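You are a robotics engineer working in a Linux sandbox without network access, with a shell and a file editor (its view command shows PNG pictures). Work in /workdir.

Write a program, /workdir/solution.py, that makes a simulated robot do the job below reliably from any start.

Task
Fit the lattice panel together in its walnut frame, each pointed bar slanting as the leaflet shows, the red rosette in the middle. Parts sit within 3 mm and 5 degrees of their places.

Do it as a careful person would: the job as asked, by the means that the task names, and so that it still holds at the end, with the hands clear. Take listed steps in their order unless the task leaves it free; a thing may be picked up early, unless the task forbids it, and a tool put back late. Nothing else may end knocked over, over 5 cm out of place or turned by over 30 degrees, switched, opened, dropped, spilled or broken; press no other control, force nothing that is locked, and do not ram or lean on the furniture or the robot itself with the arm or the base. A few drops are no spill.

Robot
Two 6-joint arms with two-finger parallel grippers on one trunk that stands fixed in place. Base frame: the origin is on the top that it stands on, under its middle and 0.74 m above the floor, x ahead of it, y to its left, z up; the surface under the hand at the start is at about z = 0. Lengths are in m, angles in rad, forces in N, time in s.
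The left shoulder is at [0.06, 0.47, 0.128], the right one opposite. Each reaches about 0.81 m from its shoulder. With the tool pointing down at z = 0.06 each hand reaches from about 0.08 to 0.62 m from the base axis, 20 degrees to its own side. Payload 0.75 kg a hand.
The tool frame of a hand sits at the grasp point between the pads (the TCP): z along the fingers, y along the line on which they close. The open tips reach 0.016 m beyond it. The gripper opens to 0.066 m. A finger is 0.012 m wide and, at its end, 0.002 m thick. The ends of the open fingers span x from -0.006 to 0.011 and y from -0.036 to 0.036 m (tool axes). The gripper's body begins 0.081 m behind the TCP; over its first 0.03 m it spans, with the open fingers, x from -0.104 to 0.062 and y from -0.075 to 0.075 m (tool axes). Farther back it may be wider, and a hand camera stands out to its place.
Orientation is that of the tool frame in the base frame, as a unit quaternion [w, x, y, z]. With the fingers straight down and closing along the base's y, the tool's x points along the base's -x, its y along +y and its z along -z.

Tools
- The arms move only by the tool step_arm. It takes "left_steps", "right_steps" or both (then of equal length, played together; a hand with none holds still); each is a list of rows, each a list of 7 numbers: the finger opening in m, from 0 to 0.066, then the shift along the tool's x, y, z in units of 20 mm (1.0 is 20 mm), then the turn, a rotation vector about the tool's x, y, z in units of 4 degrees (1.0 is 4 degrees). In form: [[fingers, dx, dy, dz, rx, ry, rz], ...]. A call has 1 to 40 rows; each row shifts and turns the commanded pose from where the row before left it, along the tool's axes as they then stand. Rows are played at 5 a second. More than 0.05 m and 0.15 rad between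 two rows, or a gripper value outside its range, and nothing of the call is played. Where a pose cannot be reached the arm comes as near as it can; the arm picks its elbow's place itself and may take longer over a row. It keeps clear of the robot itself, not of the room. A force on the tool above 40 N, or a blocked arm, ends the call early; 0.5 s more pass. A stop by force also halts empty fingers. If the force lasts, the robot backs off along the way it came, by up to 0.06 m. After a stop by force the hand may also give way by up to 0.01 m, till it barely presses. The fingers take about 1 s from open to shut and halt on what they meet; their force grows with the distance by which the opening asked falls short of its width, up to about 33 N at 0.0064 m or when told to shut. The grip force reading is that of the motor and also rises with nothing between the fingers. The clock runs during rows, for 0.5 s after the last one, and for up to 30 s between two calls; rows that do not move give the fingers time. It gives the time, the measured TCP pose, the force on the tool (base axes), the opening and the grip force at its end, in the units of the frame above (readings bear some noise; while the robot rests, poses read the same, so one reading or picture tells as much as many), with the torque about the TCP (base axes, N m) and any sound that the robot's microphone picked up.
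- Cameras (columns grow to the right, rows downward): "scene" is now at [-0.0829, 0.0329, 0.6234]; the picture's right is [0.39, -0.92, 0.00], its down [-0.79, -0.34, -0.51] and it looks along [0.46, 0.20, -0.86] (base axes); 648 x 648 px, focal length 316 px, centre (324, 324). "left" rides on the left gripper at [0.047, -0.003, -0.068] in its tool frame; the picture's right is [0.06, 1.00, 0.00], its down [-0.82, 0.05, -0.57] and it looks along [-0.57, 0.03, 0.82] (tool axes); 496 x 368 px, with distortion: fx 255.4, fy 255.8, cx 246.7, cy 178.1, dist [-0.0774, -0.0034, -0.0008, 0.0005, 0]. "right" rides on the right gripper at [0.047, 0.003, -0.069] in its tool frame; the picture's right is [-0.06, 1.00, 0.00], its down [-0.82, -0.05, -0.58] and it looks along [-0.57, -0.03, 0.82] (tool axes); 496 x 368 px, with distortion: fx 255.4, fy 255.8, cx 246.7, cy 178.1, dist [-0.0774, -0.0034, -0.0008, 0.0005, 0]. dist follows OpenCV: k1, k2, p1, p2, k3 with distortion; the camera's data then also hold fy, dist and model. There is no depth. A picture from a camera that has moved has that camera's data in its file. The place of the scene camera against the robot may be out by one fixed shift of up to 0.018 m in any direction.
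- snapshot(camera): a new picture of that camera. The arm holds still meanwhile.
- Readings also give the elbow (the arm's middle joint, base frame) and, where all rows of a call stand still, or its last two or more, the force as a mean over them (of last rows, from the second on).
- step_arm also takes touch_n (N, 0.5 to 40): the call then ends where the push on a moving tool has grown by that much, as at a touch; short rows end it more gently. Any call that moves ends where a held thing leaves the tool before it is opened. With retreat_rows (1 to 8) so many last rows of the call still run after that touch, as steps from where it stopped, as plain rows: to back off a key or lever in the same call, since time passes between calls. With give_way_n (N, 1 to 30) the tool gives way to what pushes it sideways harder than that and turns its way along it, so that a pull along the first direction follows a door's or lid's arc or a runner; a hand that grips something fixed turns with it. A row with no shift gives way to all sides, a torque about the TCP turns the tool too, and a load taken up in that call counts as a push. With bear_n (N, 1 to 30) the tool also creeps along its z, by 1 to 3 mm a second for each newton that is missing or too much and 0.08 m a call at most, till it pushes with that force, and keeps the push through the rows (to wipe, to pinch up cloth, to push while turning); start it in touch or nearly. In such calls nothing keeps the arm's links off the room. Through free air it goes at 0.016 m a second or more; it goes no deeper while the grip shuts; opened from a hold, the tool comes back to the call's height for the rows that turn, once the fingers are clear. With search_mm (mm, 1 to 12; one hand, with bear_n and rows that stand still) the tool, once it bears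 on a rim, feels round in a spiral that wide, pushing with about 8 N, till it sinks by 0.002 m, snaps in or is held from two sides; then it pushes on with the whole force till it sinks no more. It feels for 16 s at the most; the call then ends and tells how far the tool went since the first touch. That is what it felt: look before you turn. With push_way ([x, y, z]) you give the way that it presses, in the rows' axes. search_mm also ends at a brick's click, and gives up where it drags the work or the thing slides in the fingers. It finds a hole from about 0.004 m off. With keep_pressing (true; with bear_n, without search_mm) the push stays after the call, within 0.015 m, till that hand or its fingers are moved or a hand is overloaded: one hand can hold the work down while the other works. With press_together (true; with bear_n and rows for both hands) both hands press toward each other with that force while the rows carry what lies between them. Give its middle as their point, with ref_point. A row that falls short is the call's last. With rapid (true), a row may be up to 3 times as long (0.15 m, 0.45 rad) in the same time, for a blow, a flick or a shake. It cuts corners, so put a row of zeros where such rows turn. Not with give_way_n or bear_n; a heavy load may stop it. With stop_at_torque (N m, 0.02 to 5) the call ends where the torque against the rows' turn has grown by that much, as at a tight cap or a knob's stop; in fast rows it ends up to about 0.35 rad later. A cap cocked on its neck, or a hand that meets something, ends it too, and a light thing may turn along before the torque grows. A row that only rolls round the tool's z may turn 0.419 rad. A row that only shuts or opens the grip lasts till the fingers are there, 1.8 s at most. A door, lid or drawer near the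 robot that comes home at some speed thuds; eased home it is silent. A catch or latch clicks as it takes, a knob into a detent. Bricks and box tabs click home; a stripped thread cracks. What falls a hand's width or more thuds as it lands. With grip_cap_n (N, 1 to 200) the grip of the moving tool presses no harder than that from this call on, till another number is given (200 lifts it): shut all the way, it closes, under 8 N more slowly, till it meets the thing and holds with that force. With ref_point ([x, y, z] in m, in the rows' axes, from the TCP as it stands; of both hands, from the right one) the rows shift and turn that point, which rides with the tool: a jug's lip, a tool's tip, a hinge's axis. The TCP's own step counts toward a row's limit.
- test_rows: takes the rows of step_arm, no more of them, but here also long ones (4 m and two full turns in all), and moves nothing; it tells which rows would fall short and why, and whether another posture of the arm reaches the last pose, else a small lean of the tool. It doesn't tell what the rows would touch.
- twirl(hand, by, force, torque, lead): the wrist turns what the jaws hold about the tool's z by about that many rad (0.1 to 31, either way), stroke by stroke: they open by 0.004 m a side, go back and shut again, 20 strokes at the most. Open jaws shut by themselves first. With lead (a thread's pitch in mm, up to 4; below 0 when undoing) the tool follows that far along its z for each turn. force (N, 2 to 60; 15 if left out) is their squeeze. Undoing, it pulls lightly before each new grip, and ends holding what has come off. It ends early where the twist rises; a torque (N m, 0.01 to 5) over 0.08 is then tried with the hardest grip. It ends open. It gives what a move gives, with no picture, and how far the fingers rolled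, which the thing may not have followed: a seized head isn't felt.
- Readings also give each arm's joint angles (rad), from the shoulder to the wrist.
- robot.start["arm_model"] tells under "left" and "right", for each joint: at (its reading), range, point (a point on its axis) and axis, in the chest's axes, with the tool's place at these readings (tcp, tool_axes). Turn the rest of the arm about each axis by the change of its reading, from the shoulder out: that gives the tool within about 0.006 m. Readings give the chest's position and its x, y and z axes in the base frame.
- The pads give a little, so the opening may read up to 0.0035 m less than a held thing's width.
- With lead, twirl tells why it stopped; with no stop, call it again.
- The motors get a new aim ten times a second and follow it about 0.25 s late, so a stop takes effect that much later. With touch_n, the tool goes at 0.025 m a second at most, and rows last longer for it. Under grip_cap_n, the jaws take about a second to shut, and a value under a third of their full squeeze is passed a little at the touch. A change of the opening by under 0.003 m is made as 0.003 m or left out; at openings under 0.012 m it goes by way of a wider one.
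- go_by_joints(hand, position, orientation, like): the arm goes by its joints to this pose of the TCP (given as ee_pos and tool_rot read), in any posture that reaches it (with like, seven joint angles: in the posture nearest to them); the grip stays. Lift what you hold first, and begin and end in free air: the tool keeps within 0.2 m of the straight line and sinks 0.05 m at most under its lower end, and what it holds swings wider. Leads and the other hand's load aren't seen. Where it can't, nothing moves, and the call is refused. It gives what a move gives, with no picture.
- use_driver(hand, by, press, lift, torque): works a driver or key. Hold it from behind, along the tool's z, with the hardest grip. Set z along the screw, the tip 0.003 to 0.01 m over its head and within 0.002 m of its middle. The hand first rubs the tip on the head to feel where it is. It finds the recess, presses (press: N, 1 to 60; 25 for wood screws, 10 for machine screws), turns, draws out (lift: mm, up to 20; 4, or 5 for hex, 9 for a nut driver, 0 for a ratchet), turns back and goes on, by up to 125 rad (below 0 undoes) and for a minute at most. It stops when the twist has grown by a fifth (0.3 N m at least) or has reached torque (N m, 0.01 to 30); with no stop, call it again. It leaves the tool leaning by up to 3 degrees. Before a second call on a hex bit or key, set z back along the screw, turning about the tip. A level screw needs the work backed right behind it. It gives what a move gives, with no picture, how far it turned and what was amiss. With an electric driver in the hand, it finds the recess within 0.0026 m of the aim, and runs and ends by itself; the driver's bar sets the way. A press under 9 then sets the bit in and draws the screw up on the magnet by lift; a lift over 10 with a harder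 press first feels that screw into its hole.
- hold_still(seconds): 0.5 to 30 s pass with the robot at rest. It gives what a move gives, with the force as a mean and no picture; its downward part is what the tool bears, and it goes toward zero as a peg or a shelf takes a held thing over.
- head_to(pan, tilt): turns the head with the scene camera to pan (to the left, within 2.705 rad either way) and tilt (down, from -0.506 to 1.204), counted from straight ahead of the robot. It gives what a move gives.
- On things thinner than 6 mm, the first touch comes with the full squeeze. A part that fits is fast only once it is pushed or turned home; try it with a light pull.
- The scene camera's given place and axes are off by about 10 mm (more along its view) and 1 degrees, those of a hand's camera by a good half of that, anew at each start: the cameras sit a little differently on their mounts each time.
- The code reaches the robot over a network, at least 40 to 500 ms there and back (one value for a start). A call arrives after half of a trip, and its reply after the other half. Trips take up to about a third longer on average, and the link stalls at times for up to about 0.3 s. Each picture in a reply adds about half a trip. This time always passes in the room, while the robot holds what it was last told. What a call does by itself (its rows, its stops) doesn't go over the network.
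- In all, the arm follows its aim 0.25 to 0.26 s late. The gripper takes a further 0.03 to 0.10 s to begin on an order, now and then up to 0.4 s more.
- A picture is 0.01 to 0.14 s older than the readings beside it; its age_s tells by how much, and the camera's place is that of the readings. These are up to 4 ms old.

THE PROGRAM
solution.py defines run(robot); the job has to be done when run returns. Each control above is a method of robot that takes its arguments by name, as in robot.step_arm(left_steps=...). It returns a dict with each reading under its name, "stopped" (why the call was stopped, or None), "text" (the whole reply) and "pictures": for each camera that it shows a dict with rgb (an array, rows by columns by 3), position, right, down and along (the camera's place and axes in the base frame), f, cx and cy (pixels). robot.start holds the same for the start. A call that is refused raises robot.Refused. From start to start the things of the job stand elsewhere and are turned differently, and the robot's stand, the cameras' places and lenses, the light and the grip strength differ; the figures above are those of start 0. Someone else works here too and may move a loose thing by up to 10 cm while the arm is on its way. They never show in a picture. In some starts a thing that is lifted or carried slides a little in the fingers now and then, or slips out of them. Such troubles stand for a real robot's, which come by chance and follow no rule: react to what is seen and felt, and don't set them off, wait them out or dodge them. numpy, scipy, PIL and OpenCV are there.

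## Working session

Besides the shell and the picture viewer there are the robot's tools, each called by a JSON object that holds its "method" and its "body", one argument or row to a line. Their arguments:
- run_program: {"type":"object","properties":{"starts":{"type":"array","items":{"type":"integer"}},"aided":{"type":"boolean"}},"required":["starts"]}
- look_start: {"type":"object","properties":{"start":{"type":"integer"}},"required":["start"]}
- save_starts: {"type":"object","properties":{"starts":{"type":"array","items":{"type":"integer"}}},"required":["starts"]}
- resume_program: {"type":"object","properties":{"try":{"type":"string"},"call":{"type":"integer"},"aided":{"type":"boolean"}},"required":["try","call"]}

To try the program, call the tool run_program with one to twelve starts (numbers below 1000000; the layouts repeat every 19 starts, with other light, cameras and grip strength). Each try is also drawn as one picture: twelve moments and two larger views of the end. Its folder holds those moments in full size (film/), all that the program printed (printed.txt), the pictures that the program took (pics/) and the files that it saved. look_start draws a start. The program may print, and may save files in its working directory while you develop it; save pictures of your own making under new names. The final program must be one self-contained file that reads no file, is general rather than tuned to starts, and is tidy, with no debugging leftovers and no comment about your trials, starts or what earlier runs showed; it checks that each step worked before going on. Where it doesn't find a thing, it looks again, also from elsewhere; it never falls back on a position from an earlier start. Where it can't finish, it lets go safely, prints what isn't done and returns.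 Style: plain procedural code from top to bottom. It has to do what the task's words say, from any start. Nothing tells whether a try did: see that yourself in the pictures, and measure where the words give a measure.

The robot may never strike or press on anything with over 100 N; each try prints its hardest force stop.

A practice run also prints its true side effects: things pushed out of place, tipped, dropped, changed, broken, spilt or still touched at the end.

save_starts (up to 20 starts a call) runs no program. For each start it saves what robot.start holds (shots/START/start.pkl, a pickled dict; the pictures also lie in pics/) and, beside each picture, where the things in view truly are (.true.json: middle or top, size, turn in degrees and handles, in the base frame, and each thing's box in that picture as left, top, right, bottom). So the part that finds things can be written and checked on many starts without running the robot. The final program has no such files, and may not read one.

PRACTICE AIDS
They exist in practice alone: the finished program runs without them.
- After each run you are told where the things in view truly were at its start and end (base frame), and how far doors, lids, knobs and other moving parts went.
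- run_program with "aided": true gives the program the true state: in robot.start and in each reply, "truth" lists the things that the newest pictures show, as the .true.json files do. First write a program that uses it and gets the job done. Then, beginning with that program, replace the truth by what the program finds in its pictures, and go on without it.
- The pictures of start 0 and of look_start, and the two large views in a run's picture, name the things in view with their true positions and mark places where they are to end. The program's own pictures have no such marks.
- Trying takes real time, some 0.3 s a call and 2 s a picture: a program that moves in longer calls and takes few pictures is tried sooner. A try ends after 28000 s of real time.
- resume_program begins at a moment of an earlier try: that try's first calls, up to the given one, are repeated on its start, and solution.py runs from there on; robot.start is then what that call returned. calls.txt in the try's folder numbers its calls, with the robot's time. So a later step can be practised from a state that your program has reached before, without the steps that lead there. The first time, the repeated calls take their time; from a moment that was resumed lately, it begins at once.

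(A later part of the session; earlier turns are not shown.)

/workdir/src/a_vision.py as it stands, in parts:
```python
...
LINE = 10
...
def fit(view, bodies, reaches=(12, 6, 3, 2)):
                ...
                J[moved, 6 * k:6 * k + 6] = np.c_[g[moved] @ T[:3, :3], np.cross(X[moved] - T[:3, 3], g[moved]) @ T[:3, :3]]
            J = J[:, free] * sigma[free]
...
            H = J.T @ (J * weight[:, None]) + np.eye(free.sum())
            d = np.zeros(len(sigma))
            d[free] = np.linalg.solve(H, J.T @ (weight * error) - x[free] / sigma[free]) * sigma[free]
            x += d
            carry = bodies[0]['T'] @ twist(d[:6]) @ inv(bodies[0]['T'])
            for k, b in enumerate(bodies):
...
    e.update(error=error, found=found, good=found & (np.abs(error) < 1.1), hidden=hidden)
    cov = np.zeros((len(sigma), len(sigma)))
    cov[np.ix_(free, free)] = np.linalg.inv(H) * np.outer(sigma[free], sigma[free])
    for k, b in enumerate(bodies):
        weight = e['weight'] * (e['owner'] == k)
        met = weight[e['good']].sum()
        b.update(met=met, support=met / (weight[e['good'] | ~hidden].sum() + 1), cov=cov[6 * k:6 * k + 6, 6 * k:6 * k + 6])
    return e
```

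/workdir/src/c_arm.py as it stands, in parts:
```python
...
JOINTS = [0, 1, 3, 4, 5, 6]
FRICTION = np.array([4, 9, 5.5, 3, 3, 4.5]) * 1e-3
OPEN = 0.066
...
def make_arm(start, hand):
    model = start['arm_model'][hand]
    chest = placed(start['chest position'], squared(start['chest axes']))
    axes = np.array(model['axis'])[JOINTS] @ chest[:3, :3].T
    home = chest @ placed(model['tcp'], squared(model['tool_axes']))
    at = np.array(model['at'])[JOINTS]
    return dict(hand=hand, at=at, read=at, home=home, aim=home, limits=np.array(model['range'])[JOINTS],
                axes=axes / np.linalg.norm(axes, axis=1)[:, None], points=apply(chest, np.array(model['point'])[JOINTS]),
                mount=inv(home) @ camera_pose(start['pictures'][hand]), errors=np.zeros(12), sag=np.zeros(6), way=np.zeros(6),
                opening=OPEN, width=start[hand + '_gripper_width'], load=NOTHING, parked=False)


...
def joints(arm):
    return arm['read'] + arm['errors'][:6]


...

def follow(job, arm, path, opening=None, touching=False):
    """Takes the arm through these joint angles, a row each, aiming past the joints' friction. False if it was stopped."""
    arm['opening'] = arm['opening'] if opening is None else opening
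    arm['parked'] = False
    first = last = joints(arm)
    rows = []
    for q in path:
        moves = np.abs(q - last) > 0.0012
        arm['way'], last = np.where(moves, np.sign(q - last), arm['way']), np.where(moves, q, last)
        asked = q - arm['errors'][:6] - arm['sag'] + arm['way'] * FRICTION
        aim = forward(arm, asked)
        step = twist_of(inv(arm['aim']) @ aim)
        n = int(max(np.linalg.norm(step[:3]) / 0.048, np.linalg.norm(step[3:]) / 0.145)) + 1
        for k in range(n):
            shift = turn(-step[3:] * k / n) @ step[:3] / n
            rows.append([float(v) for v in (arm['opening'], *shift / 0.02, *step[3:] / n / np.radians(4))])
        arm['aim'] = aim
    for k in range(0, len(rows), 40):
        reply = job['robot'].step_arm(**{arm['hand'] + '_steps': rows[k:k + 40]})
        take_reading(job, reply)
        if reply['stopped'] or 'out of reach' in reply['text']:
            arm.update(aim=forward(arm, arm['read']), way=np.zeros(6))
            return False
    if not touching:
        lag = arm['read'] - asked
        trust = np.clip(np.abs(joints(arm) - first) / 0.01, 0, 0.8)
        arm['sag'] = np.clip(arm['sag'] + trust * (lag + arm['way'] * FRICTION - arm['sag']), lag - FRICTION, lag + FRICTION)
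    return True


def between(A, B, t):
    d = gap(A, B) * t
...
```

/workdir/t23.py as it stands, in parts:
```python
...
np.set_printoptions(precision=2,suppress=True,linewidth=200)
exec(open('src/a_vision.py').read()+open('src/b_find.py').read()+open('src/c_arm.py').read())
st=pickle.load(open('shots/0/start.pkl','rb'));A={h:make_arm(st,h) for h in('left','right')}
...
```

```bash
cd /workdir; python3 - <<'EOF'
s=open('src/c_arm.py').read()
s=s.replace("FRICTION = np.array([4, 9, 5.5, 3, 3, 4.5]) * 1e-3","FRICTION = np.array([4.5, 10, 7, 3.3, 3.3, 5]) * 1e-3")
s=s.replace("errors=np.zeros(12), sag=np.zeros(6), way=np.zeros(6),\n","errors=np.zeros(12), way=np.zeros(6),\n                play=np.c_[np.zeros(6), FRICTION], doubt=FRICTION[:, None, None] ** 2 * np.diag([9, 0.1]),\n")
s=s.replace("asked = q - arm['errors'][:6] - arm['sag'] + arm['way'] * FRICTION","asked = q - arm['errors'][:6] - arm['play'][:, 0] + arm['way'] * arm['play'][:, 1]")
a=s.index("        lag = arm['read'] - asked"); b=s.index("    return True\n\n\ndef between")
s=s[:a]+"        learn_play(arm, arm['read'] - asked, np.linalg.norm((joints(arm) - first)[1:5]))\n"+s[b:]
s=s.replace("def follow(job,",'''def learn_play(arm, lag, distance):
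    """Refines each joint's sag and friction from how far off its aim it came to rest after a move (a Kalman filter)."""
    P = arm['doubt'] + FRICTION[:, None, None] ** 2 * np.diag(np.array([1, 0.003]) * distance ** 2 + [0.01, 0.002])
    H = np.c_[np.ones(6), -arm['way']]
    PH = np.einsum('jab,jb->ja', P, H)
    gain = PH / ((PH * H).sum(1) + (0.2 * FRICTION) ** 2)[:, None]
    arm['play'] = arm['play'] + gain * (lag - (arm['play'] * H).sum(1))[:, None]
    arm['play'][:, 1] = np.clip(arm['play'][:, 1], 0.4 * FRICTION, 1.8 * FRICTION)
    arm['doubt'] = P - gain[:, :, None] * PH[:, None]


def follow(job,''')
open('src/c_arm.py','w').write(s)
s=open('src/a_vision.py').read()
s=s.replace("""    for k, b in enumerate(bodies):
        weight = e['weight'] * (e['owner'] == k)
""","""    for k, b in enumerate(bodies):
        weight = e['weight'] * (e['owner'] == k) / (1 + np.bincount(e['line'], e['weight'])[e['line']] / LINE)
""")
s=s.replace("(weight[e['good'] | ~hidden].sum() + 1)","(weight[e['good'] | ~hidden].sum() + 0.3)")
open('src/a_vision.py','w').write(s)
EOF
python3 t20.py 013_start0 135 330 | sed 's/  */ /g' | awk 'NR%3==0' | cut -c1-170; python3 t21.py 013_start5 | head -8; python3 t20.py 013_start5 0 330 | sed 's/  */ /g' | awk 'NR%4==0' | cut -c1-170
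```

```text
137 [ 0. 0.1 -0. -0. 0.4 -0.1] 0.85 panel 0.99 0.67 0.86 0.66 0.87 0.91 0.00 feet [-1. -1.5 23.7] [-0.4 -1.4 33.8] true [ 0.5 -1.3 28.7] tilt 7
140 [ 0.1 0.1 -0.1 -0. 0.5 -0.1] 0.87 panel 0.99 0.65 0.93 0.85 0.85 0.83 0.00 feet [-5.1 2. 15.4] [-4.6 1.5 24.8] true [-3.8 2. 20.7] tilt 6
143 [ 0.1 0.1 -0.1 -0.1 0.7 -0.2] 0.86 panel 0.99 0.67 0.86 0.66 0.92 0.90 0.00 feet [-1.8 -0.1 21.8] [-1.1 -0.1 31.9] true [-0.5 0.4 26.7] tilt 6
146 [ 0.4 0.1 -0.1 -0.1 1.1 -0.2] 0.99 panel 0.92 0.00 0.95 0.93 0.95 0.84 0.00 feet [1. 0. 8.7] [ 1. -1.3 8.9] true [ 1.3 -0.8 9.7] tilt 2
149 [-0.2 0.1 -0.1 -0.1 0.1 -0.2] 0.94 panel 0.97 0.36 0.93 0.90 0.91 0.82 0.00 feet [-1.6 -0.5 10.8] [-0.9 -1. 21.2] true [ 0.8 0. 15.7] tilt 7
152 [-0. 0. -0. -0.1 0.3 -0.3] 0.88 panel 0.98 0.72 0.92 0.78 0.92 0.85 0.00 feet [-0.8 -0.3 29.9] [-0.8 -2.6 29.4] true [-0.6 -2.2 29.7] tilt 1
155 [ 0.3 0.1 -0. -0.1 0.7 -0.3] 0.96 panel 0.94 0.00 0.93 0.93 0.93 0.88 0.00 feet [ 0.5 0. 10.3] [ 1. -0.8 19.1] true [ 2. -0.6 14.7] tilt 5
158 [ 0.1 0.1 -0. -0.1 0.5 -0.3] 0.86 panel 0.99 0.70 0.91 0.73 0.96 0.88 0.00 feet [-1.9 0.8 23.7] [-1.4 0.2 32.8] true [-0.1 0.2 28.7] tilt 6
161 [ 0.4 0.1 0. -0.2 0.9 -0.3] 0.92 panel 0.96 0.00 0.95 0.93 0.97 0.84 0.00 feet [ 1.1 -0.2 7.4] [ 1.1 -0.5 7.4] true [ 1.3 -0.1 7.7] tilt 2
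167 [ 0.1 0. 0. -0. 0.1 -0. ] 0.97 panel 0.96 0.89 0.94 0.97 0.95 0.97 0.99 0.98 feet [-4.2 3.6 46.3] [-3.5 4.1 56.4] 
170 [ 0.2 0. 0.1 -0. 0.1 -0.1] 0.97 panel 0.91 0.96 0.99 0.96 0.91 0.97 0.90 0.98 feet [-1.7 0. 23.8] [-1.1 0.4 33.1] 
173 [ 0.3 0. 0.2 -0. -0. -0.1] 0.97 panel 0.77 0.91 0.97 0.95 0.91 0.00 0.67 0.94 feet [ 0.9 -0.1 11.9] [ 0.9 -0.6 10.3] true [ 0.8 0. 10.7] tilt 1
179 [ 0.6 -0. -0.2 -0. -1.8 -0. ] 0.77 panel 0.99 0.95 0.89 0.60 0.86 0.72 0.00 0.97 0.90 feet [-2.1 -1.5 52.8] [-1.9 -1.8 57.9] true [-2.4 -1.8 53.7] tilt 6
182 [ 0.6 -0. -0.4 -0. -2.5 -0.1] 0.73 panel 0.99 0.92 0.76 0.00 0.93 0.78 0.00 0.94 0.00 feet [-0.2 1.4 13.2] [ 0.2 1.5 20.6] true [-0.1 2. 15.7] tilt 8
185 [ 0.6 -0. -0.5 0. -2.3 -0.2] 0.76 panel 0.99 0.93 0.73 0.00 0.89 0.94 0.00 0.96 0.00 feet [-1.1 0.9 23.2] [-0.9 0.1 29.4] true [-0.4 0.6 24.7] tilt 6
188 [ 0.6 -0. -0.6 0. -2. -0.2] 0.77 panel 0.97 0.93 0.00 0.00 0.92 0.85 0.00 0.00 0.00 feet [ 0.7 0.5 15.1] [ 0.7 1.5 13.2] true [ 1.3 1.7 12.7] tilt 0
191 [ 0.6 -0. -0.6 0. -2. -0.2] 0.80 panel 0.99 0.98 0.71 0.00 0.85 0.93 0.00 0.96 0.00 feet [-2.9 0. 16.1] [-2.4 -0. 24.8] true [-1.3 0.1 18.7] tilt 8
194 [ 0.6 -0. -0.7 0. -1.9 -0.2] 0.78 panel 0.99 0.95 0.83 0.00 0.89 0.77 0.00 0.91 0.00 feet [-0. 3.6 23.1] [ 0.5 3.2 32. ] true [ 1.6 3.1 25.7] tilt 8
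197 [ 0.6 -0. -0.8 0.1 -1.8 -0.2] 0.82 panel 0.99 0.95 0.67 0.00 0.84 0.93 0.00 0.94 0.00 feet [-0.3 -1.5 15.4] [ 0. -1. 22.5] true [ 0.6 -1.1 17.7] tilt 6
200 [ 0.6 -0. -0.8 0.1 -1.6 -0.3] 0.74 panel 0.97 0.92 0.78 0.00 0.92 0.79 0.00 0.92 0.00 feet [-0.4 -2.9 25.4] [ 0.1 -2.7 34.7] true [ 0.8 -3.3 28.7] tilt 8
203 [ 0.6 -0. -0.9 0.1 -1.5 -0.3] 0.78 panel 0.99 0.98 0.40 0.00 0.81 0.93 0.00 0.94 0.00 feet [-1.2 1.8 10. ] [-0.3 1.7 21.9] true [ 1.3 1.7 14.7] tilt 10
206 [ 0.7 -0. -0.9 0.1 -1.3 -0.3] 0.82 panel 0.99 0.96 0.85 0.00 0.87 0.85 0.00 0.91 0.00 feet [-1.7 1.1 21.5] [-1.3 0.8 30. ] true [-1.1 1.2 24.7] tilt 7
209 [ 0.6 -0. -0.9 0.1 -1.4 -0.2] 0.82 panel 0.99 0.98 0.47 0.00 0.84 0.86 0.00 0.94 0.00 feet [ 0.2 1. 13.3] [ 0.6 1.3 21.2] true [ 1.1 1.3 16.7] tilt 7
215 FETCH bar [ 0.8 -0. -0.2 -0.1 0.5 -0.3] 0.92 37
218 [ 0.5 -0. 0.2 0. -0.6 0. ] 0.82 panel 0.95 0.92 0.82 0.95 0.96 0.94 0.66 0.98 0.00 0.61 feet [-1.7 0.3 21.5] [-1.1 -0.1 31.1] true [-0.4 0.4 25.7] tilt 7
221 [ 0.8 0. 0.5 0. -0.6 -0.1] 0.82 panel 0.91 0.95 0.83 0.98 0.93 0.00 0.69 0.97 0.90 0.53 feet [0.5 0.2 9.6] [ 0.6 1. 10.2] true [1. 0.1 9.7] tilt 1
230 FETCH bar [ 0.2 -0. 1.2 0.2 0.3 -0.1] 0.91 27
233 [ 0.5 -0.1 0.2 -0. 0.6 -0.2] 0.95 panel 0.97 0.87 0.79 0.94 0.66 0.81 0.00 0.00 0.83 0.80 0.00 feet [-1.4 -0.1 10.5] [-0.4 0.1 23.2] true [ 0.6 -0.3 17.7] tilt 8
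236 [ 0.4 -0.1 0.3 -0. 0.1 -0.3] 0.95 panel 0.94 0.87 0.93 0.94 0.62 0.75 0.00 0.00 0.89 0.90 0.00 feet [ 1.4 1.8 36.5] [ 1.4 3.3 37.7] true [ 1.3 2.4 37.7] tilt 1
239 [ 0.5 -0. 0.4 -0. -0.2 -0.4] 0.95 panel 0.94 0.89 0.75 0.94 0.00 0.85 0.00 0.00 0.80 0.68 0.00 feet [ 0.5 0. 12. ] [ 1.4 0.7 23.9] true [ 2.9 -0.1 18.7] tilt 7
245 FETCH bar [ 0. 0.7 0.1 -0.3 0.2 0.4] 0.91 36
251 [ 0.2 -0. 0.1 -0. -0.1 -0. ] 0.92 panel 0.99 0.98 0.70 0.93 0.83 0.57 0.00 0.97 0.00 0.00 0.98 0.98 feet [-2. -0.3 25.1] [-1.4 -0.2 34.6] true [ 0.6 -0.3 29.7] tilt 7
254 [ 0.1 -0. 0.1 -0. -0.2 -0. ] 0.93 panel 0.99 0.98 0.78 0.00 0.80 0.72 0.00 0.99 0.00 0.00 0.97 0.83 feet [-0.5 -0.2 12.3] [ 0. 0. 21.6] true [ 2. -0.6 16.7] tilt 7
257 [ 0.1 -0. 0.2 -0. -0.4 -0. ] 0.83 panel 0.99 0.93 0.72 0.00 0.85 0.59 0.00 0.97 0.00 0.00 0.99 0.97 feet [-1.1 -2.4 21.8] [-0.5 -2. 31.4] true [ 0.8 -2.5 26.7] tilt 8
260 [ 0.2 -0. 0.3 -0. -0.4 -0.1] 0.87 panel 0.99 0.98 0.78 0.00 0.80 0.68 0.00 0.96 0.00 0.00 0.98 0.91 feet [ 0.3 0.7 11.6] [ 0.9 1. 21.5] true [ 2.3 0.7 16.7] tilt 8
263 [ 0.2 -0. 0.3 -0. -0.6 -0.1] 0.90 panel 1.00 0.98 0.71 0.93 0.87 0.67 0.00 0.98 0.00 0.00 0.96 0.97 feet [-0.3 0.7 23.5] [ 0.3 0.6 32.4] true [ 0.7 1. 27.7] tilt 7
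266 [ 0.2 -0. 0.3 -0. -0.4 -0.1] 0.95 panel 0.99 0.94 0.72 0.00 0.73 0.58 0.00 0.96 0.00 0.00 0.95 0.92 feet [-0.7 -0.2 10.9] [-0. -0.4 21.4] true [ 0.4 -0.4 15.7] tilt 8
269 [ 0.1 -0. 0.4 -0. -0.5 -0.1] 0.87 panel 0.99 0.92 0.74 0.90 0.86 0.57 0.00 0.97 0.00 0.00 0.99 0.96 feet [-0.2 0. 21. ] [ 0.4 -0.1 30.9] true [ 0.9 -1.2 25.7] tilt 8
272 [ 0.2 -0. 0.4 -0. -0.5 -0.1] 0.87 panel 0.99 0.97 0.72 0.00 0.76 0.64 0.00 0.99 0.00 0.00 0.96 0.92 feet [ 0.4 0.3 14.7] [ 0.8 0.4 22.9] true [ 1.2 0.1 18.7] tilt 7
275 [ 0.2 -0. 0.4 -0.1 -0.5 -0.1] 0.88 panel 0.99 0.95 0.69 0.90 0.82 0.61 0.00 0.86 0.00 0.00 0.97 0.98 feet [-1.7 -2.7 26. ] [-1.1 -2.3 35. ] true [-0.8 -2.3 30.7] tilt
278 [ 0.2 -0. 0.4 -0. -0.5 -0.1] 0.90 panel 0.99 0.96 0.72 0.00 0.65 0.72 0.00 0.93 0.00 0.00 0.97 0.88 feet [ 0. 0.6 10.7] [ 0.7 1. 21.1] true [ 1.2 0.1 15.7] tilt 8
281 [ 0.2 -0. 0.4 -0.1 -0.6 -0.1] 0.88 panel 0.95 0.92 0.69 0.88 0.90 0.72 0.00 0.68 0.00 0.00 0.98 0.94 feet [-2.7 -0.4 22.3] [-2.1 0.1 31.7] true [-1.9 -0.6 26.7] tilt 
284 [ 0.2 -0. 0.4 -0.1 -0.6 -0.1] 0.92 panel 0.99 0.96 0.64 0.00 0.86 0.72 0.00 0.95 0.00 0.00 0.94 0.00 feet [0.3 1.4 9.7] [0.3 1.5 7.7] true [0.2 1.8 8.7] tilt 1
290 [ 0.2 -0.1 0.1 0. -0. -0. ] 0.88 panel 0.96 0.95 0.75 0.00 0.89 0.61 0.00 0.78 0.00 0.00 0.99 0.97 feet [-2.3 -2.4 22. ] [-1.5 -2.1 32.7] true [-0.9 -3.6 27.7] tilt 8
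293 [ 0.4 -0.2 0.2 0. 0.3 -0.1] 0.90 panel 0.94 0.80 0.68 0.00 0.87 0.63 0.00 0.61 0.00 0.00 0.96 0.95 feet [-3.3 -2.3 13. ] [-2.5 -2.4 24. ] true [-2.2 -3.3 18.7] tilt 7
296 [ 0.1 -0.1 0.3 -0. -0.4 -0.1] 0.91 panel 0.99 0.97 0.74 0.98 0.93 0.58 0.00 0.94 0.00 0.00 0.97 0.91 feet [ 0.5 1.7 39.1] [ 0.5 2.3 40.4] true [ 0.2 1.8 39.7] tilt 1
299 [ 0.3 -0.1 0.5 -0. -0.4 -0.1] 0.89 panel 0.93 0.82 0.73 0.00 0.87 0.75 0.00 0.65 0.00 0.00 0.97 0.96 feet [-1.5 0.3 20.8] [-0.9 0.5 31.1] true [-1. -0.1 25.7] tilt 8
302 [ 0.3 -0.1 0.4 -0. -1.4 0.1] 0.90 panel 0.97 0.93 0.74 0.00 0.88 0.72 0.00 0.87 0.00 0.00 0.98 0.98 feet [-2.3 -2.1 24. ] [-1.6 -2.8 34.3] true [-1.7 -2.8 28.7] tilt 
305 [ 0.2 -0.1 0.5 -0. -1.7 0. ] 0.91 panel 0.99 0.95 0.66 0.00 0.72 0.70 0.00 0.87 0.00 0.00 0.97 0.86 feet [-0. 0.8 10.2] [ 0.7 1.5 20.6] true [ 0.7 1. 15.7] tilt 8
308 [ 0.4 -0.2 0.6 -0.1 -1.7 -0.1] 0.88 panel 0.99 0.94 0.71 0.00 0.84 0.69 0.00 0.83 0.00 0.00 0.98 0.96 feet [-1.7 2. 20.5] [-1.1 1.9 30.6] true [ 0.1 0.5 25.7] tilt 8
311 [ 0.3 -0.1 0.7 -0.1 -1.9 -0.1] 0.91 panel 0.99 0.97 0.70 0.00 0.75 0.73 0.00 0.90 0.00 0.00 0.98 0.90 feet [ 0.1 0.7 11.8] [ 0.8 1.1 21.8] true [ 2. -0.6 16.7] tilt 8
317 FETCH bar [-0.9 0.8 1.8 -0.4 0.6 0.1] 0.88 35
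323 [ 0.5 -0. 0. -0. 1.1 -0.2] 0.87 panel 0.99 0.78 0.00 0.97 0.68 0.56 0.97 0.93 0.00 0.93 0.00 0.00 0.00 feet [-1.7 -0.3 21.5] [-1. -0.8 31.9] true [ 0.6 -0.3 27.7] til
326 [ 0.9 0. 0.1 -0. 1.6 -0.2] 0.94 panel 0.99 0.83 0.00 0.98 0.67 0.66 0.96 0.00 0.00 0.93 0.00 0.00 0.00 feet [1.3 0.2 8.2] [ 1.3 0.5 11.1] true [1.5 0.2 9.7] tilt 1
14 0 [-5.8  2.6 -0.2  0.   0.   0.2] 0.87 side 47 [[0.6, 0.49], [0.0, -0.01]] [-9.1  1.2  0.2]
15 0 [-3.3  0.9 -0.1  0.   0.   0.3] 0.99 side 3 [[0.19, 0.45], [-0.24, -0.19]] [-9.   1.4  0.1]
24 180 [-4.8  1.5 -0.2  0.   0.  -1. ] 0.93 side 49 [[-0.01, 0.0], [0.72, 0.59]] [-8.1  1.1  0.2]
25 180 [-3.9  1.7 -0.2  0.   0.   0.3] 0.96 side 52 [[None, -0.0], [0.85, 0.72]] [-7.5  2.5  0.2]
26 0 [-0.6  1.9 -0.1  0.   0.  -0.5] 0.74 side 54 [[None, 0.02], [0.07, 0.03]] [-13.8   0.6   0.1]
27 0 [-3.7  0.9 -0.   0.   0.  -0.5] 0.98 side 1 [[0.36, 0.59], [-0.17, -0.23]] [-8.9  1.5  0. ]
49 180 [-2.3  0.3 -0.1  0.   0.  -1. ] 0.99 side 0 [[-0.06, 0.0], [0.04, -0.03]] [-8.8  1.2  0.1]
50 180 [-3.4  0.5 -0.1  0.   0.  -1. ] 0.98 side 1 [[0.0, 0.02], [0.01, -0.03]] [-8.4  1.2  0.1]
19 [-0. 0.2 -0. 0. -0.1 -0.1] 0.98 panel 0.94 feet [-1.1 -0. 9. ] [-0.4 0.3 25.9] true [-0.1 0.6 17.7] tilt 5
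28 FETCH lower [-0.4 -0. 1. -0.2 0.6 -0.3] 0.94 56
32 [ 0. 0.1 0.2 0. 0. -0.1] 0.99 panel 0.93 0.99 feet [-1.6 -0.5 21.9] [-1.2 -1.1 34.9] true [-0.9 -0.8 28.7] tilt 4
36 [ 0. 0.3 0.3 0. -0.1 -0.2] 0.99 panel 0.95 0.96 feet [ 0.3 -1.1 38.1] [ 0.3 -2.2 39. ] true [ 0.2 -1.6 38.7] tilt 2
40 [ 0.1 0.2 0.4 0. -0.1 -0.2] 0.99 panel 0.91 0.98 feet [ 0.1 -0.8 10.2] [ 0.4 -0.6 21. ] true [ 0.9 0.5 15.7] tilt 3
44 [ 0.2 0.3 0.6 0. -0. -0.3] 0.99 panel 0.92 0.95 feet [-1.8 -0.4 11.2] [-1.2 0. 25.6] true [-0.6 0.4 17.7] tilt 4
51 FETCH upper [-0.4 0.4 0.7 0. 0.4 -0.6] 0.99 30
55 [ 0. -0.2 0.1 0. 0.1 0.2] 0.99 panel 0.91 0.75 0.88 feet [-0.5 0.3 3.7] [-0. 0.8 17.2] true [ 0.4 0.6 10.7] tilt 176
62 [ 0.1 -0.4 -1.2 0. -1. 0.2] 0.79 panel 0.90 0.97 0.62 0.91 feet [ 2.6 1.3 37.7] [ 2.7 -0.5 43.4] true [ 3.6 0.1 36.7] tilt 178
66 [ 0.1 -0.6 -2.4 0. -1.9 0.3] 0.84 panel 0.91 0.97 0.82 0.89 feet [-0.3 -1. 31.6] [ 1.2 0.4 55.6] true [ 1.6 -0.2 40.7] tilt 175
70 [ 0.1 -0.5 -2. 0. -1.5 0.3] 0.84 panel 0.92 0.90 0.00 0.97 feet [-3.5 -3.3 38.7] [-1.8 -1.8 63.8] true [-1. -2.7 48.7] tilt 175
74 [ 0.1 -0.5 -1.9 0. -1.4 0.3] 0.84 panel 0.91 0.98 0.74 0.89 feet [-1. -1.3 25.4] [-0. -1.5 44.8] true [ 0.8 -1.4 31.7] tilt 177
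78 [ 0. -0.6 -2.8 0. -2.2 0.4] 0.88 panel 0.92 0.85 0.00 0.91 feet [-4.5 -0.5 34.5] [-2.9 -3.2 58.9] true [-2.1 -1.9 44.7] tilt 175
82 [ 0. -0.5 -2.9 0. -2.2 0.3] 0.84 panel 0.93 0.94 0.95 0.94 feet [-4. -2.8 13.9] [-2.9 -1.7 35. ] true [-2. -2.9 22.7] tilt 176
86 [ 0.1 -0.4 -5. 0.1 -4. 0.3] 0.87 panel 0.93 0.93 0.88 0.95 feet [-3.2 -0.9 20.7] [-2.8 -0.6 33.7] true [-1.3 -0.7 27.7] tilt 176
90 [ 0.2 -0.4 -4. 0.1 -3.3 0.3] 0.94 panel 0.89 0.86 0.97 0.97 feet [ 0.3 0. -0.9] [ 0.3 -0.7 2. ] true [ 0.6 -0.4 0.7] tilt 179
97 [ 0.1 0. 0.2 -0. -0.3 0. ] 0.83 panel 0.97 0.97 0.78 0.90 0.97 feet [ 0.1 -1.2 43.4] [ 0.6 -1.3 49.8] 
101 [ 0.2 0. 0.2 -0. 0.1 0. ] 0.82 panel 0.98 0.88 0.84 0.89 0.83 feet [-6.5 0.2 19.1] [-5.9 0.4 25.5] 
105 [ 0.2 -0. 0.2 -0. 0.3 0. ] 0.83 panel 0.98 0.90 0.87 0.84 0.94 feet [-1.5 0.9 21.8] [-0.8 0.5 28.9] 
109 [ 0.2 0. 0.2 -0. 0.4 0. ] 0.82 panel 0.98 0.72 0.93 0.83 0.89 feet [-0.9 -1.1 15.9] [ 0.1 -0.9 24.4] 
116 FETCH rosette [ 1.2 -0.3 0.5 -0.1 0.8 -0. ] 0.87 83
120 [ 0.2 -0.1 0.3 0. -0.1 -0. ] 0.82 panel 0.98 0.92 0.87 0.78 0.87 feet [-1.6 0.5 22.5] [-1. 0.2 29.5] true [ 1.4 0.2 27.7] tilt 10
124 [ 0.2 -0.1 0.3 0. -0.1 -0. ] 0.83 panel 0.98 0.94 0.91 0.88 0.86 feet [-1.1 1.3 24.2] [-0.5 1. 31.3] true [ 2. 1.1 29.7] tilt 10
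128 [ 0.3 -0. 0.2 0.1 0.2 -0. ] 0.85 panel 0.98 0.86 0.86 0.81 0.80 feet [-4.2 2.2 20.1] [-3.7 1.6 26.7] 
132 [ 0.2 -0.1 0.3 0.1 -0. -0. ] 0.84 panel 0.98 0.90 0.96 0.89 0.84 feet [-1.3 1.1 22.2] [-0.6 0.7 29.4] 
139 [ 0.2 -0.1 0.2 0. 0.2 -0. ] 0.84 panel 0.94 0.88 0.96 0.91 0.85 feet [-0.5 1.7 21.9] [-0.2 1.7 26.8] 
143 [ 0.2 -0.1 0.2 0. 0.3 -0. ] 0.84 panel 0.98 0.93 0.92 0.87 0.94 feet [-2.3 1.6 23.5] [-2.1 1.7 27. ] 
147 [ 0.1 -0.1 0.1 -0. -0.3 -0. ] 0.82 panel 0.97 0.93 0.89 0.93 0.89 feet [-0.7 1.1 45.1] [-0.1 1.2 51.7] 
151 [ 0.2 -0.1 0.2 0. 0.3 -0. ] 0.84 panel 0.97 0.93 0.88 0.92 0.88 feet [-4.1 -0.6 23.4] [-3.5 -0.8 29.9] 
155 [ 0.2 -0.1 0.2 0. 0.2 -0. ] 0.82 panel 0.99 0.73 0.97 0.81 0.92 feet [-1.3 -0.2 8.9] [-0.1 -0.1 18.5] true [ 3. -0.8 14.7] tilt 14
```

```bash
cd /workdir; ls; ls src; wc -l src/*.py; cat src/a_vision.py
```

```text
build.py
cal.pkl
data
dbg.py
e1.py
e2.py
e3.py
e4.py
e5.py
e6.py
e7.py
explib.py
fits.pkl
kin.py
mont.py
old
pics
replay.py
runs
shots
solution.py
src
start0
t1.out
t1.py
t10.py
t11.py
t12.out
t12.py
t13.py
t14.py
t15.py
t16.py
t17.py
t18.py
t19.py
t2.py
t20.py
t21.py
t22.py
t23.py
t3.py
t4.py
t5.py
t6.py
t7.py
t8.py
t9.py
v
a_vision.py
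b_find.py
c_arm.py
d_survey.py
e_plan.py
f_place.py
vis0.py
x_debug.py
  347 src/a_vision.py
  115 src/b_find.py
  280 src/c_arm.py
  177 src/d_survey.py
  113 src/e_plan.py
  326 src/f_place.py
  309 src/vis0.py
   71 src/x_debug.py
 1738 total
import cv2
import numpy as np
from scipy.optimize import least_squares, linear_sum_assignment
from scipy.spatial.transform import Rotation

MAT, FELT, WALNUT, MAPLE, OAK, RED, BLACK, WHITE, ANY = range(9)
# per material: mean and spread of ln(R/G), ln(B/G) and ln(brightness / the mat's brightness)
COLOURS = np.array([
    [-0.14, -0.125, -0.15, 0.045, 0.045, 0.40],
    [-0.13, 0.19, -0.55, 0.06, 0.08, 0.35],
    [0.25, -0.15, -0.55, 0.075, 0.07, 0.55],
    [0.04, -0.17, 0.30, 0.05, 0.065, 0.30],
    [0.18, -0.46, -0.05, 0.07, 0.11, 0.42],
    [0.85, -0.25, -0.45, 0.28, 0.16, 0.50],
    [-0.02, -0.02, -1.30, 0.05, 0.06, 0.45],
    [-0.02, 0.00, 0.25, 0.04, 0.045, 0.35]])
# per material: how readily it passes for each of them in glare or deep shade
ALIKE = np.float32([
    [1.0, 0.2, 0.0, 0.0, 0.0, 0.0, 0.3, 0.1],
    [0.1, 1.0, 0.0, 0.0, 0.0, 0.0, 0.8, 0.0],
    [0.0, 0.0, 1.0, 0.0, 0.1, 0.1, 0.2, 0.0],
    [0.0, 0.0, 0.1, 1.0, 0.3, 0.0, 0.0, 0.9],
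    [0.0, 0.0, 0.4, 0.4, 1.0, 0.0, 0.0, 0.1],
    [0.0, 0.0, 0.1, 0.0, 0.0, 1.0, 0.0, 0.0],
    [0.0, 0.0, 0.0, 0.0, 0.0, 0.0, 1.0, 0.0],
    [0.0, 0.0, 0.0, 0.0, 0.0, 0.0, 0.0, 1.0],
    [0.8, 0.8, 0.8, 0.8, 0.8, 0.8, 0.8, 0.8]])
LINE = 10


def turn(v):
    return cv2.Rodrigues(np.array(v, float))[0]


def turn_of(R):
    return Rotation.from_matrix(R).as_rotvec()


def squared(axes):
    return Rotation.from_matrix(np.array(axes).T).as_matrix()


def placed(p, R=None):
    T = np.eye(4)
    T[:3, 3] = p
    if R is not None:
        T[:3, :3] = R
    return T


def flat(x, y, z, yaw):
    return placed([x, y, z], turn([0, 0, yaw]))


def yaw_of(T):
    return np.arctan2(T[1, 0], T[0, 0])


def wrapped(angle, period=2 * np.pi):
    return (angle + period / 2) % period - period / 2


def inv(T):
    return placed(-T[:3, :3].T @ T[:3, 3], T[:3, :3].T)


def apply(T, P):
    return np.asarray(P, float) @ T[:3, :3].T + T[:3, 3]


def twist(d):
    return placed(d[:3], turn(d[3:]))


def twist_of(T):
    return np.r_[T[:3, 3], turn_of(T[:3, :3])]


def prism(outline, z0, z1, material):
    """A convex upright prism as planes (normal, offset); the outline runs anticlockwise."""
    a = np.array(outline, float)
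    d = np.roll(a, -1, 0) - a
    n = np.c_[d[:, 1], -d[:, 0]] / np.linalg.norm(d, axis=1)[:, None]
    planes = np.c_[n, np.zeros(len(a)), (n * a).sum(1)]
    return np.vstack([planes, [0, 0, 1, z1], [0, 0, -1, -z0]]), material


def box(x0, x1, y0, y1, z0, z1, material):
    return prism([(x0, y0), (x1, y0), (x1, y1), (x0, y1)], z0, z1, material)


def rim(outline, z, closed=True):
    pts = [(x, y, z) for x, y in outline]
    return list(zip(pts, pts[1:] + pts[:1] if closed else pts[1:]))


def posts(outline, z0, z1):
    return [((x, y, z0), (x, y, z1)) for x, y in outline]


def shape(solids, edges, spacing=0.002):
    """A model to track: its solids and points spread along its edges."""
    points, tangents, ids = [], [], []
    for k, (a, b) in enumerate(edges):
        a, b = np.array(a, float), np.array(b, float)
        length = np.linalg.norm(b - a)
        n = max(2, round(length / spacing)) if length > 0.003 else 1
        points.append(a + (b - a) * ((np.arange(n) + 0.5) / n)[:, None])
        tangents.append(np.tile((b - a) / n, (n, 1)))
        ids += [k] * n
    return dict(solids=solids, points=np.vstack(points), tangents=np.vstack(tangents), ids=np.array(ids), edges=edges)


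def frame_shape(OUT=0.1077, IN=0.09215, POCKET=0.0971, SLOT=0.0045, PITCH=0.032, TOP=0.022, FLOOR=0.0063):
    solids, edges = [box(-IN, IN, -IN, IN, 0, FLOOR, FELT)], []
    line = [(IN, -IN)]
    for c in (-PITCH, PITCH):
        line += [(IN, c - SLOT), (POCKET, c - SLOT), (POCKET, c + SLOT), (IN, c + SLOT)]
    line.append((IN, IN))
    for k in range(4):
        Q = turn([0, 0, k * np.pi / 2])
        side = [box(POCKET, OUT, -OUT, OUT, 0, TOP, WALNUT), box(IN, POCKET, -IN, IN, 0, FLOOR, FELT)]
        for a, b in ((-POCKET, -PITCH - SLOT), (-PITCH + SLOT, PITCH - SLOT), (PITCH + SLOT, POCKET)):
            side.append(box(IN, POCKET, a, b, 0, TOP, WALNUT))
        solids += [(np.c_[p[:, :3] @ Q.T, p[:, 3]], m) for p, m in side]
        outer = [(OUT, -OUT), (OUT, OUT)]
        lines = rim(line, TOP, False) + rim(line, FLOOR, False) + posts(line[1:-1], FLOOR, TOP)
        lines += rim(outer, TOP, False) + posts(outer[:1], 0, TOP)
        edges += [(Q @ a, Q @ b) for a, b in lines]
    return shape(solids, edges)


def strip_shape(notch_up, L=0.0965, W=0.004, H=0.009, PITCH=0.032, NOTCH=0.0048):
    s = 1 if notch_up else -1
    solids = [box(-L, L, -W, W, *sorted((0, -s * H)), MAPLE)]
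    profile = [(-L, -s * H), (-L, s * H)]
    for a, b in ((-L, -PITCH - NOTCH), (-PITCH + NOTCH, PITCH - NOTCH), (PITCH + NOTCH, L)):
        solids.append(box(a, b, -W, W, *sorted((0, s * H)), MAPLE))
    for c in (-PITCH, PITCH):
        profile += [(c - NOTCH, s * H), (c - NOTCH, 0), (c + NOTCH, 0), (c + NOTCH, s * H)]
    profile += [(L, s * H), (L, -s * H)]
    edges = [((x, -W, z), (x, W, z)) for x, z in profile if abs(x) == L]
    for y in (-W, W):
        pts = [(x, y, z) for x, z in profile]
        edges += list(zip(pts, pts[1:] + pts[:1]))
    return shape(solids, edges)


def bar_shape(L=0.039, W=0.004, H=0.009, TIP=0.0043):
    outline = [(-L, 0), (TIP - L, -W), (L - TIP, -W), (L, 0), (L - TIP, W), (TIP - L, W)]
    return shape([prism(outline, -H, H, OAK)], rim(outline, H) + rim(outline, -H) + posts(outline, -H, H), 0.0015)


def rosette_shape(R=0.0275, H=0.013):
    ring = [(R * np.cos(a), R * np.sin(a)) for a in np.arange(48) * np.pi / 24]
    return shape([prism(ring, -H, H, RED)], rim(ring, H) + rim(ring, -H))


def colour_features(rgb):
    ln = np.log(rgb + 8)
    return np.stack([ln[..., 0] - ln[..., 1], ln[..., 2] - ln[..., 1], np.log(rgb.mean(-1) + 8)], -1)


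def mat_colour(features):
    """The colour features of the green mat in a picture, or None if it shows too little of it."""
    F = features[::2, ::2].reshape(-1, 3)
    F = F[(F[:, 0] < -0.03) & (F[:, 1] < 0.0) & (F[:, 0] + F[:, 1] < -0.14) & (F[:, 2] > 4.0)]
    if len(F) < 1500:
        return None
    return np.r_[np.median(F[:, :2], 0), np.percentile(F[:, 2], 70)]


def camera_pose(pic):
    return placed(pic['position'], squared([pic['right'], pic['down'], pic['along']]))


def make_view(pic, mat=None):
    """A picture freed of distortion, with the likelihood of each material at each pixel."""
    rgb = pic['rgb'].astype(np.float32)
    f, cx, cy = pic['f'], pic['cx'] - 0.5, pic['cy'] - 0.5
    valid = np.ones(rgb.shape[:2], np.uint8)
    if 'dist' in pic:
        K = np.array([[f, 0, cx], [0, pic['fy'], cy], [0, 0, 1]])
        cx, cy, size = cx + 35, cy + 25, (rgb.shape[1] + 70, rgb.shape[0] + 50)
        maps = cv2.initUndistortRectifyMap(K, np.array(pic['dist'], float), None,
                                           np.array([[f, 0, cx], [0, f, cy], [0, 0, 1]]), size, cv2.CV_32FC1)
        rgb = np.clip(cv2.remap(rgb, *maps, cv2.INTER_CUBIC), 0, 255)
        valid = cv2.erode(cv2.remap(valid, *maps, cv2.INTER_NEAREST), np.ones((5, 5), np.uint8))
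    features = colour_features(cv2.GaussianBlur(rgb, (0, 0), 0.9))
    seen = mat_colour(features)
    mat = seen if seen is not None else mat if mat is not None else np.r_[COLOURS[MAT, :2], 5.0]
    F = (features - (mat - [*COLOURS[MAT, :2], 0])).astype(np.float32)
    grain = (2.0 / np.exp(features[..., 2]))[..., None] ** 2 * np.float32([1, 1, 0])
    score = []
    for c in COLOURS.astype(np.float32):
        var = c[3:] ** 2 + grain
        score.append(-3.5 * np.log1p(((F - c[:3]) ** 2 / var).sum(-1) / 4) - 0.5 * np.log(var[..., 0] * var[..., 1] * var[..., 2]))
    score = np.exp(np.stack(score, -1))
    likely = score / score.sum(-1, keepdims=True) * valid[..., None]
    return dict(rgb=rgb, likely=likely.astype(np.float32), fingers=np.zeros_like(valid), f=f, c=np.array([cx, cy]), mat=mat, T=camera_pose(pic))


def pixels(view, P):
    X = apply(inv(view['T']), P)
    return X[..., :2] / np.maximum(X[..., 2:], 1e-3) * view['f'] + view['c']


def rays(view, uv):
    d = np.concatenate([(uv - view['c']) / view['f'], np.ones(uv.shape[:-1] + (1,))], -1) @ view['T'][:3, :3].T
    return d / np.linalg.norm(d, axis=-1, keepdims=True)


def on_plane(view, uv, z):
    d = rays(view, np.asarray(uv, float))
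    return view['T'][:3, 3] + d * ((z - view['T'][2, 3]) / np.minimum(d[..., 2], -1e-3))[..., None]


def sample(image, uv):
    uv = uv.astype(np.float32)
    flat_uv = uv.reshape(-1, uv.shape[-2], 2)
    parts = [cv2.remap(np.ascontiguousarray(image[..., k:k + 4]), flat_uv, None, cv2.INTER_LINEAR) for k in range(0, image.shape[2], 4)]
    return np.concatenate([p.reshape(uv.shape[:-1] + (-1,)) for p in parts], -1)


def cast(bodies, origin, dirs):
    """Distance, material and surface normal of what each ray meets first; the mat if nothing else."""
    dist = np.full(len(dirs), 9.0)
    material = np.full(len(dirs), MAT)
    normal = np.tile([0, 0, 1.0], (len(dirs), 1))
    for body in bodies:
        R = body['T'][:3, :3]
        o, d = (origin - body['T'][:3, 3]) @ R, dirs @ R
        radius = np.linalg.norm(body['shape']['points'], axis=1).max() + 0.003
        near = np.flatnonzero(o @ o - (d @ o) ** 2 < radius ** 2)
        d = d[near].T
        for planes, m in body['shape']['solids']:
            slope = planes[:, :3] @ d
            t = (planes[:, 3] - planes[:, :3] @ o)[:, None] / np.where(slope == 0, 1e-12, slope)
            entering = np.where(slope < 0, t, -9)
            t0 = entering.max(0, initial=-9)
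            hit = (t0 > 0) & (t0 < np.where(slope < 0, 9, t).min(0, initial=9)) & (t0 < dist[near] - 1e-6)
            k = near[hit]
            dist[k], material[k] = t0[hit], m
            normal[k] = planes[entering[:, hit].argmax(0), :3] @ R.T
    return dist, material, normal


def visible_edges(view, bodies):
    """The models' edge points that the view should show, with the materials on their two sides."""
    tracked = [k for k, b in enumerate(bodies) if 'sigma' in b]
    owner = np.concatenate([np.full(len(bodies[k]['shape']['points']), k) for k in tracked])
    local = np.vstack([bodies[k]['shape']['points'] for k in tracked])
    ids = np.concatenate([bodies[k]['shape']['ids'] for k in tracked])
    P = np.vstack([apply(bodies[k]['T'], bodies[k]['shape']['points']) for k in tracked])
    step = np.vstack([bodies[k]['shape']['tangents'] @ bodies[k]['T'][:3, :3].T for k in tracked])
    uv = pixels(view, P)
    along = pixels(view, P + step) - uv
    span = np.linalg.norm(along, axis=1)
    h, w = view['fingers'].shape
    origin = view['T'][:3, 3]
    ok = (uv > 3).all(1) & (uv < [w - 4, h - 4]).all(1) & ((P - origin) @ view['T'][:3, 2] > 0.02) & (span > 0.3)
    k = np.flatnonzero(ok)
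    held = np.array([b.get('held', False) for b in bodies])[owner]
    k = k[held[k] | (view['fingers'][uv[k, 1].astype(int), uv[k, 0].astype(int)] == 0)]
    k = k[cast(bodies, origin, rays(view, uv[k]))[0] > np.linalg.norm(P[k] - origin, axis=1) - 4e-4]
    n = np.c_[-along[k, 1], along[k, 0]] / span[k, None]
    probes = uv[k, None] + n[:, None] * np.array([-3, -0.4, 0.4, 3])[:, None]
    _, material, normal = cast(bodies, origin, rays(view, probes).reshape(-1, 3))
    material, up = material.reshape(-1, 4), normal[:, 2].reshape(-1, 4) > 0.7
    plain = (material[:, 0] == material[:, 1]) & (material[:, 2] == material[:, 3])
    sharp = (up[:, 0] == up[:, 1]) & (up[:, 2] == up[:, 3])
    good = plain & ((material[:, 1] != material[:, 2]) | (sharp & (up[:, 1] != up[:, 2])))
    weight = np.minimum(span[k] / 4, 1) * np.where(sharp, 1, 0.15)
    own = np.array([b['shape']['solids'][0][1] for b in bodies])[owner[k]]
    material[held[k, None] & (material != own[:, None])] = ANY
    k = k[good]
    return dict(owner=owner[k], local=local[k], uv=uv[k], n=n[good], a=material[good, 1], b=material[good, 2],
                rising=np.where(up[good, 2], 1, -1), weight=weight[good], line=np.unique(owner[k] * 1000 + ids[k], return_inverse=True)[1])


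def find_edges(view, e, reach):
    """For each expected edge point, the offset in pixels to the real edge, whether there is one, and whether a finger hides it."""
    s = np.arange(-reach - 4, reach + 4.1, 0.5)
    uv = e['uv'][:, None] + e['n'][:, None] * s[:, None]
    side = np.c_[e['n'][:, 1], -e['n'][:, 0]][:, None]
    rgb = (sample(view['rgb'], uv - side) + sample(view['rgb'], uv) + sample(view['rgb'], uv + side)) / 3
    likely = sample(view['likely'], uv)
    rows = np.arange(len(uv))
    pa, pb = (np.einsum('nsm,nm->ns', likely, ALIKE[e[k]]) for k in 'ab')
    match = np.sqrt((pa[:, :-16] + pa[:, 3:-13]) * (pb[:, 16:] + pb[:, 13:-3])) / 2
    change = (rgb[:, 10:-6] - rgb[:, 6:-10]) / np.sqrt(rgb[:, 8:-8].mean(-1, keepdims=True) + 20)
    same = e['a'] == e['b']
    strength = np.where(same[:, None], change.sum(-1) * e['rising'][:, None] / 1.7, np.linalg.norm(change, axis=-1))
    score = match * np.minimum(strength, 1 + 0.2 * strength) * (1 - 0.35 * (s[8:-8] / reach) ** 2)
    best = score.argmax(1)
    found = (match[rows, best] > 0.4) & (strength[rows, best] > np.where(same, 1.2, 0.9)) & (best > 0) & (best < score.shape[1] - 1)
    window = rgb[rows[:, None], best[:, None] + np.arange(2, 15)]
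    towards = window[:, -3:].mean(1) - window[:, :3].mean(1)
    slope = np.maximum((np.diff(window, axis=1) * towards[:, None]).sum(-1), 0) ** 2 + 1e-9
    offset = s[8:-8][best] + (slope * np.arange(-2.75, 2.8, 0.5)).sum(1) / slope.sum(1)
    middle = likely[:, len(s) // 2 - 5:len(s) // 2 + 6]
    hidden = (middle[..., BLACK] + 1 - middle.sum(-1)).max(1) > 0.5
    return offset, found, hidden


def fit(view, bodies, reaches=(12, 6, 3, 2)):
    """Moves the bodies, each within its sigma, until their edges lie on the picture's. Those that ride also move with the first.
    Each gets its support: the share of its edges in sight that were met."""
    sigma = np.concatenate([b.get('sigma', np.zeros(6)) for b in bodies])
    rides = np.array([b.get('rides', False) for b in bodies])
    pivots = [placed(b.get('pivot', np.zeros(3))) for b in bodies]
    x, free = np.zeros(len(sigma)), sigma > 0
    for b in bodies:
        b.update(support=0.0, met=0.0)
    for reach in reaches:
        e = visible_edges(view, bodies)
        if len(e['uv']) < 5:
            return None
        offset, found, hidden = find_edges(view, e, reach)
        target = e['uv'] + e['n'] * offset[:, None]
        trust = found * e['weight'] / (1 + np.bincount(e['line'], found * e['weight'])[e['line']] / LINE)
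        for tolerance in (reach, reach * 0.6, reach * 0.35, reach * 0.25):
            Ts = inv(view['T']) @ np.array([b['T'] for b in bodies])
            X = np.einsum('nij,nj->ni', Ts[e['owner'], :3, :3], e['local']) + Ts[e['owner'], :3, 3]
            error = ((target - X[:, :2] / X[:, 2:] * view['f'] - view['c']) * e['n']).sum(1)
            g = view['f'] / X[:, 2:] * np.c_[e['n'], -(e['n'] * X[:, :2]).sum(1) / X[:, 2]]
            J = np.zeros((len(X), len(sigma)))
            for k, T in enumerate(Ts @ pivots):
                moved = (e['owner'] == k) | (rides[e['owner']] & (k == 0))
                J[moved, 6 * k:6 * k + 6] = np.c_[g[moved] @ T[:3, :3], np.cross(X[moved] - T[:3, 3], g[moved]) @ T[:3, :3]]
            J = J[:, free] * sigma[free]
            weight = trust / (1 + (error / tolerance) ** 2) ** 2 / (0.35 + 0.1 * reach) ** 2
            H = J.T @ (J * weight[:, None]) + np.eye(free.sum())
            d = np.zeros(len(sigma))
            d[free] = np.linalg.solve(H, J.T @ (weight * error) - x[free] / sigma[free]) * sigma[free]
            x += d
            carry = bodies[0]['T'] @ twist(d[:6]) @ inv(bodies[0]['T'])
            for k, b in enumerate(bodies):
                b['T'] = (carry @ b['T'] if rides[k] else b['T']) @ pivots[k] @ twist(d[6 * k:6 * k + 6]) @ inv(pivots[k])
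    e.update(error=error, found=found, good=found & (np.abs(error) < 1.1), hidden=hidden)
    cov = np.zeros((len(sigma), len(sigma)))
    cov[np.ix_(free, free)] = np.linalg.inv(H) * np.outer(sigma[free], sigma[free])
    for k, b in enumerate(bodies):
        weight = e['weight'] * (e['owner'] == k) / (1 + np.bincount(e['line'], e['weight'])[e['line']] / LINE)
        met = weight[e['good']].sum()
        b.update(met=met, support=met / (weight[e['good'] | ~hidden].sum() + 0.3), cov=cov[6 * k:6 * k + 6, 6 * k:6 * k + 6])
    return e
```

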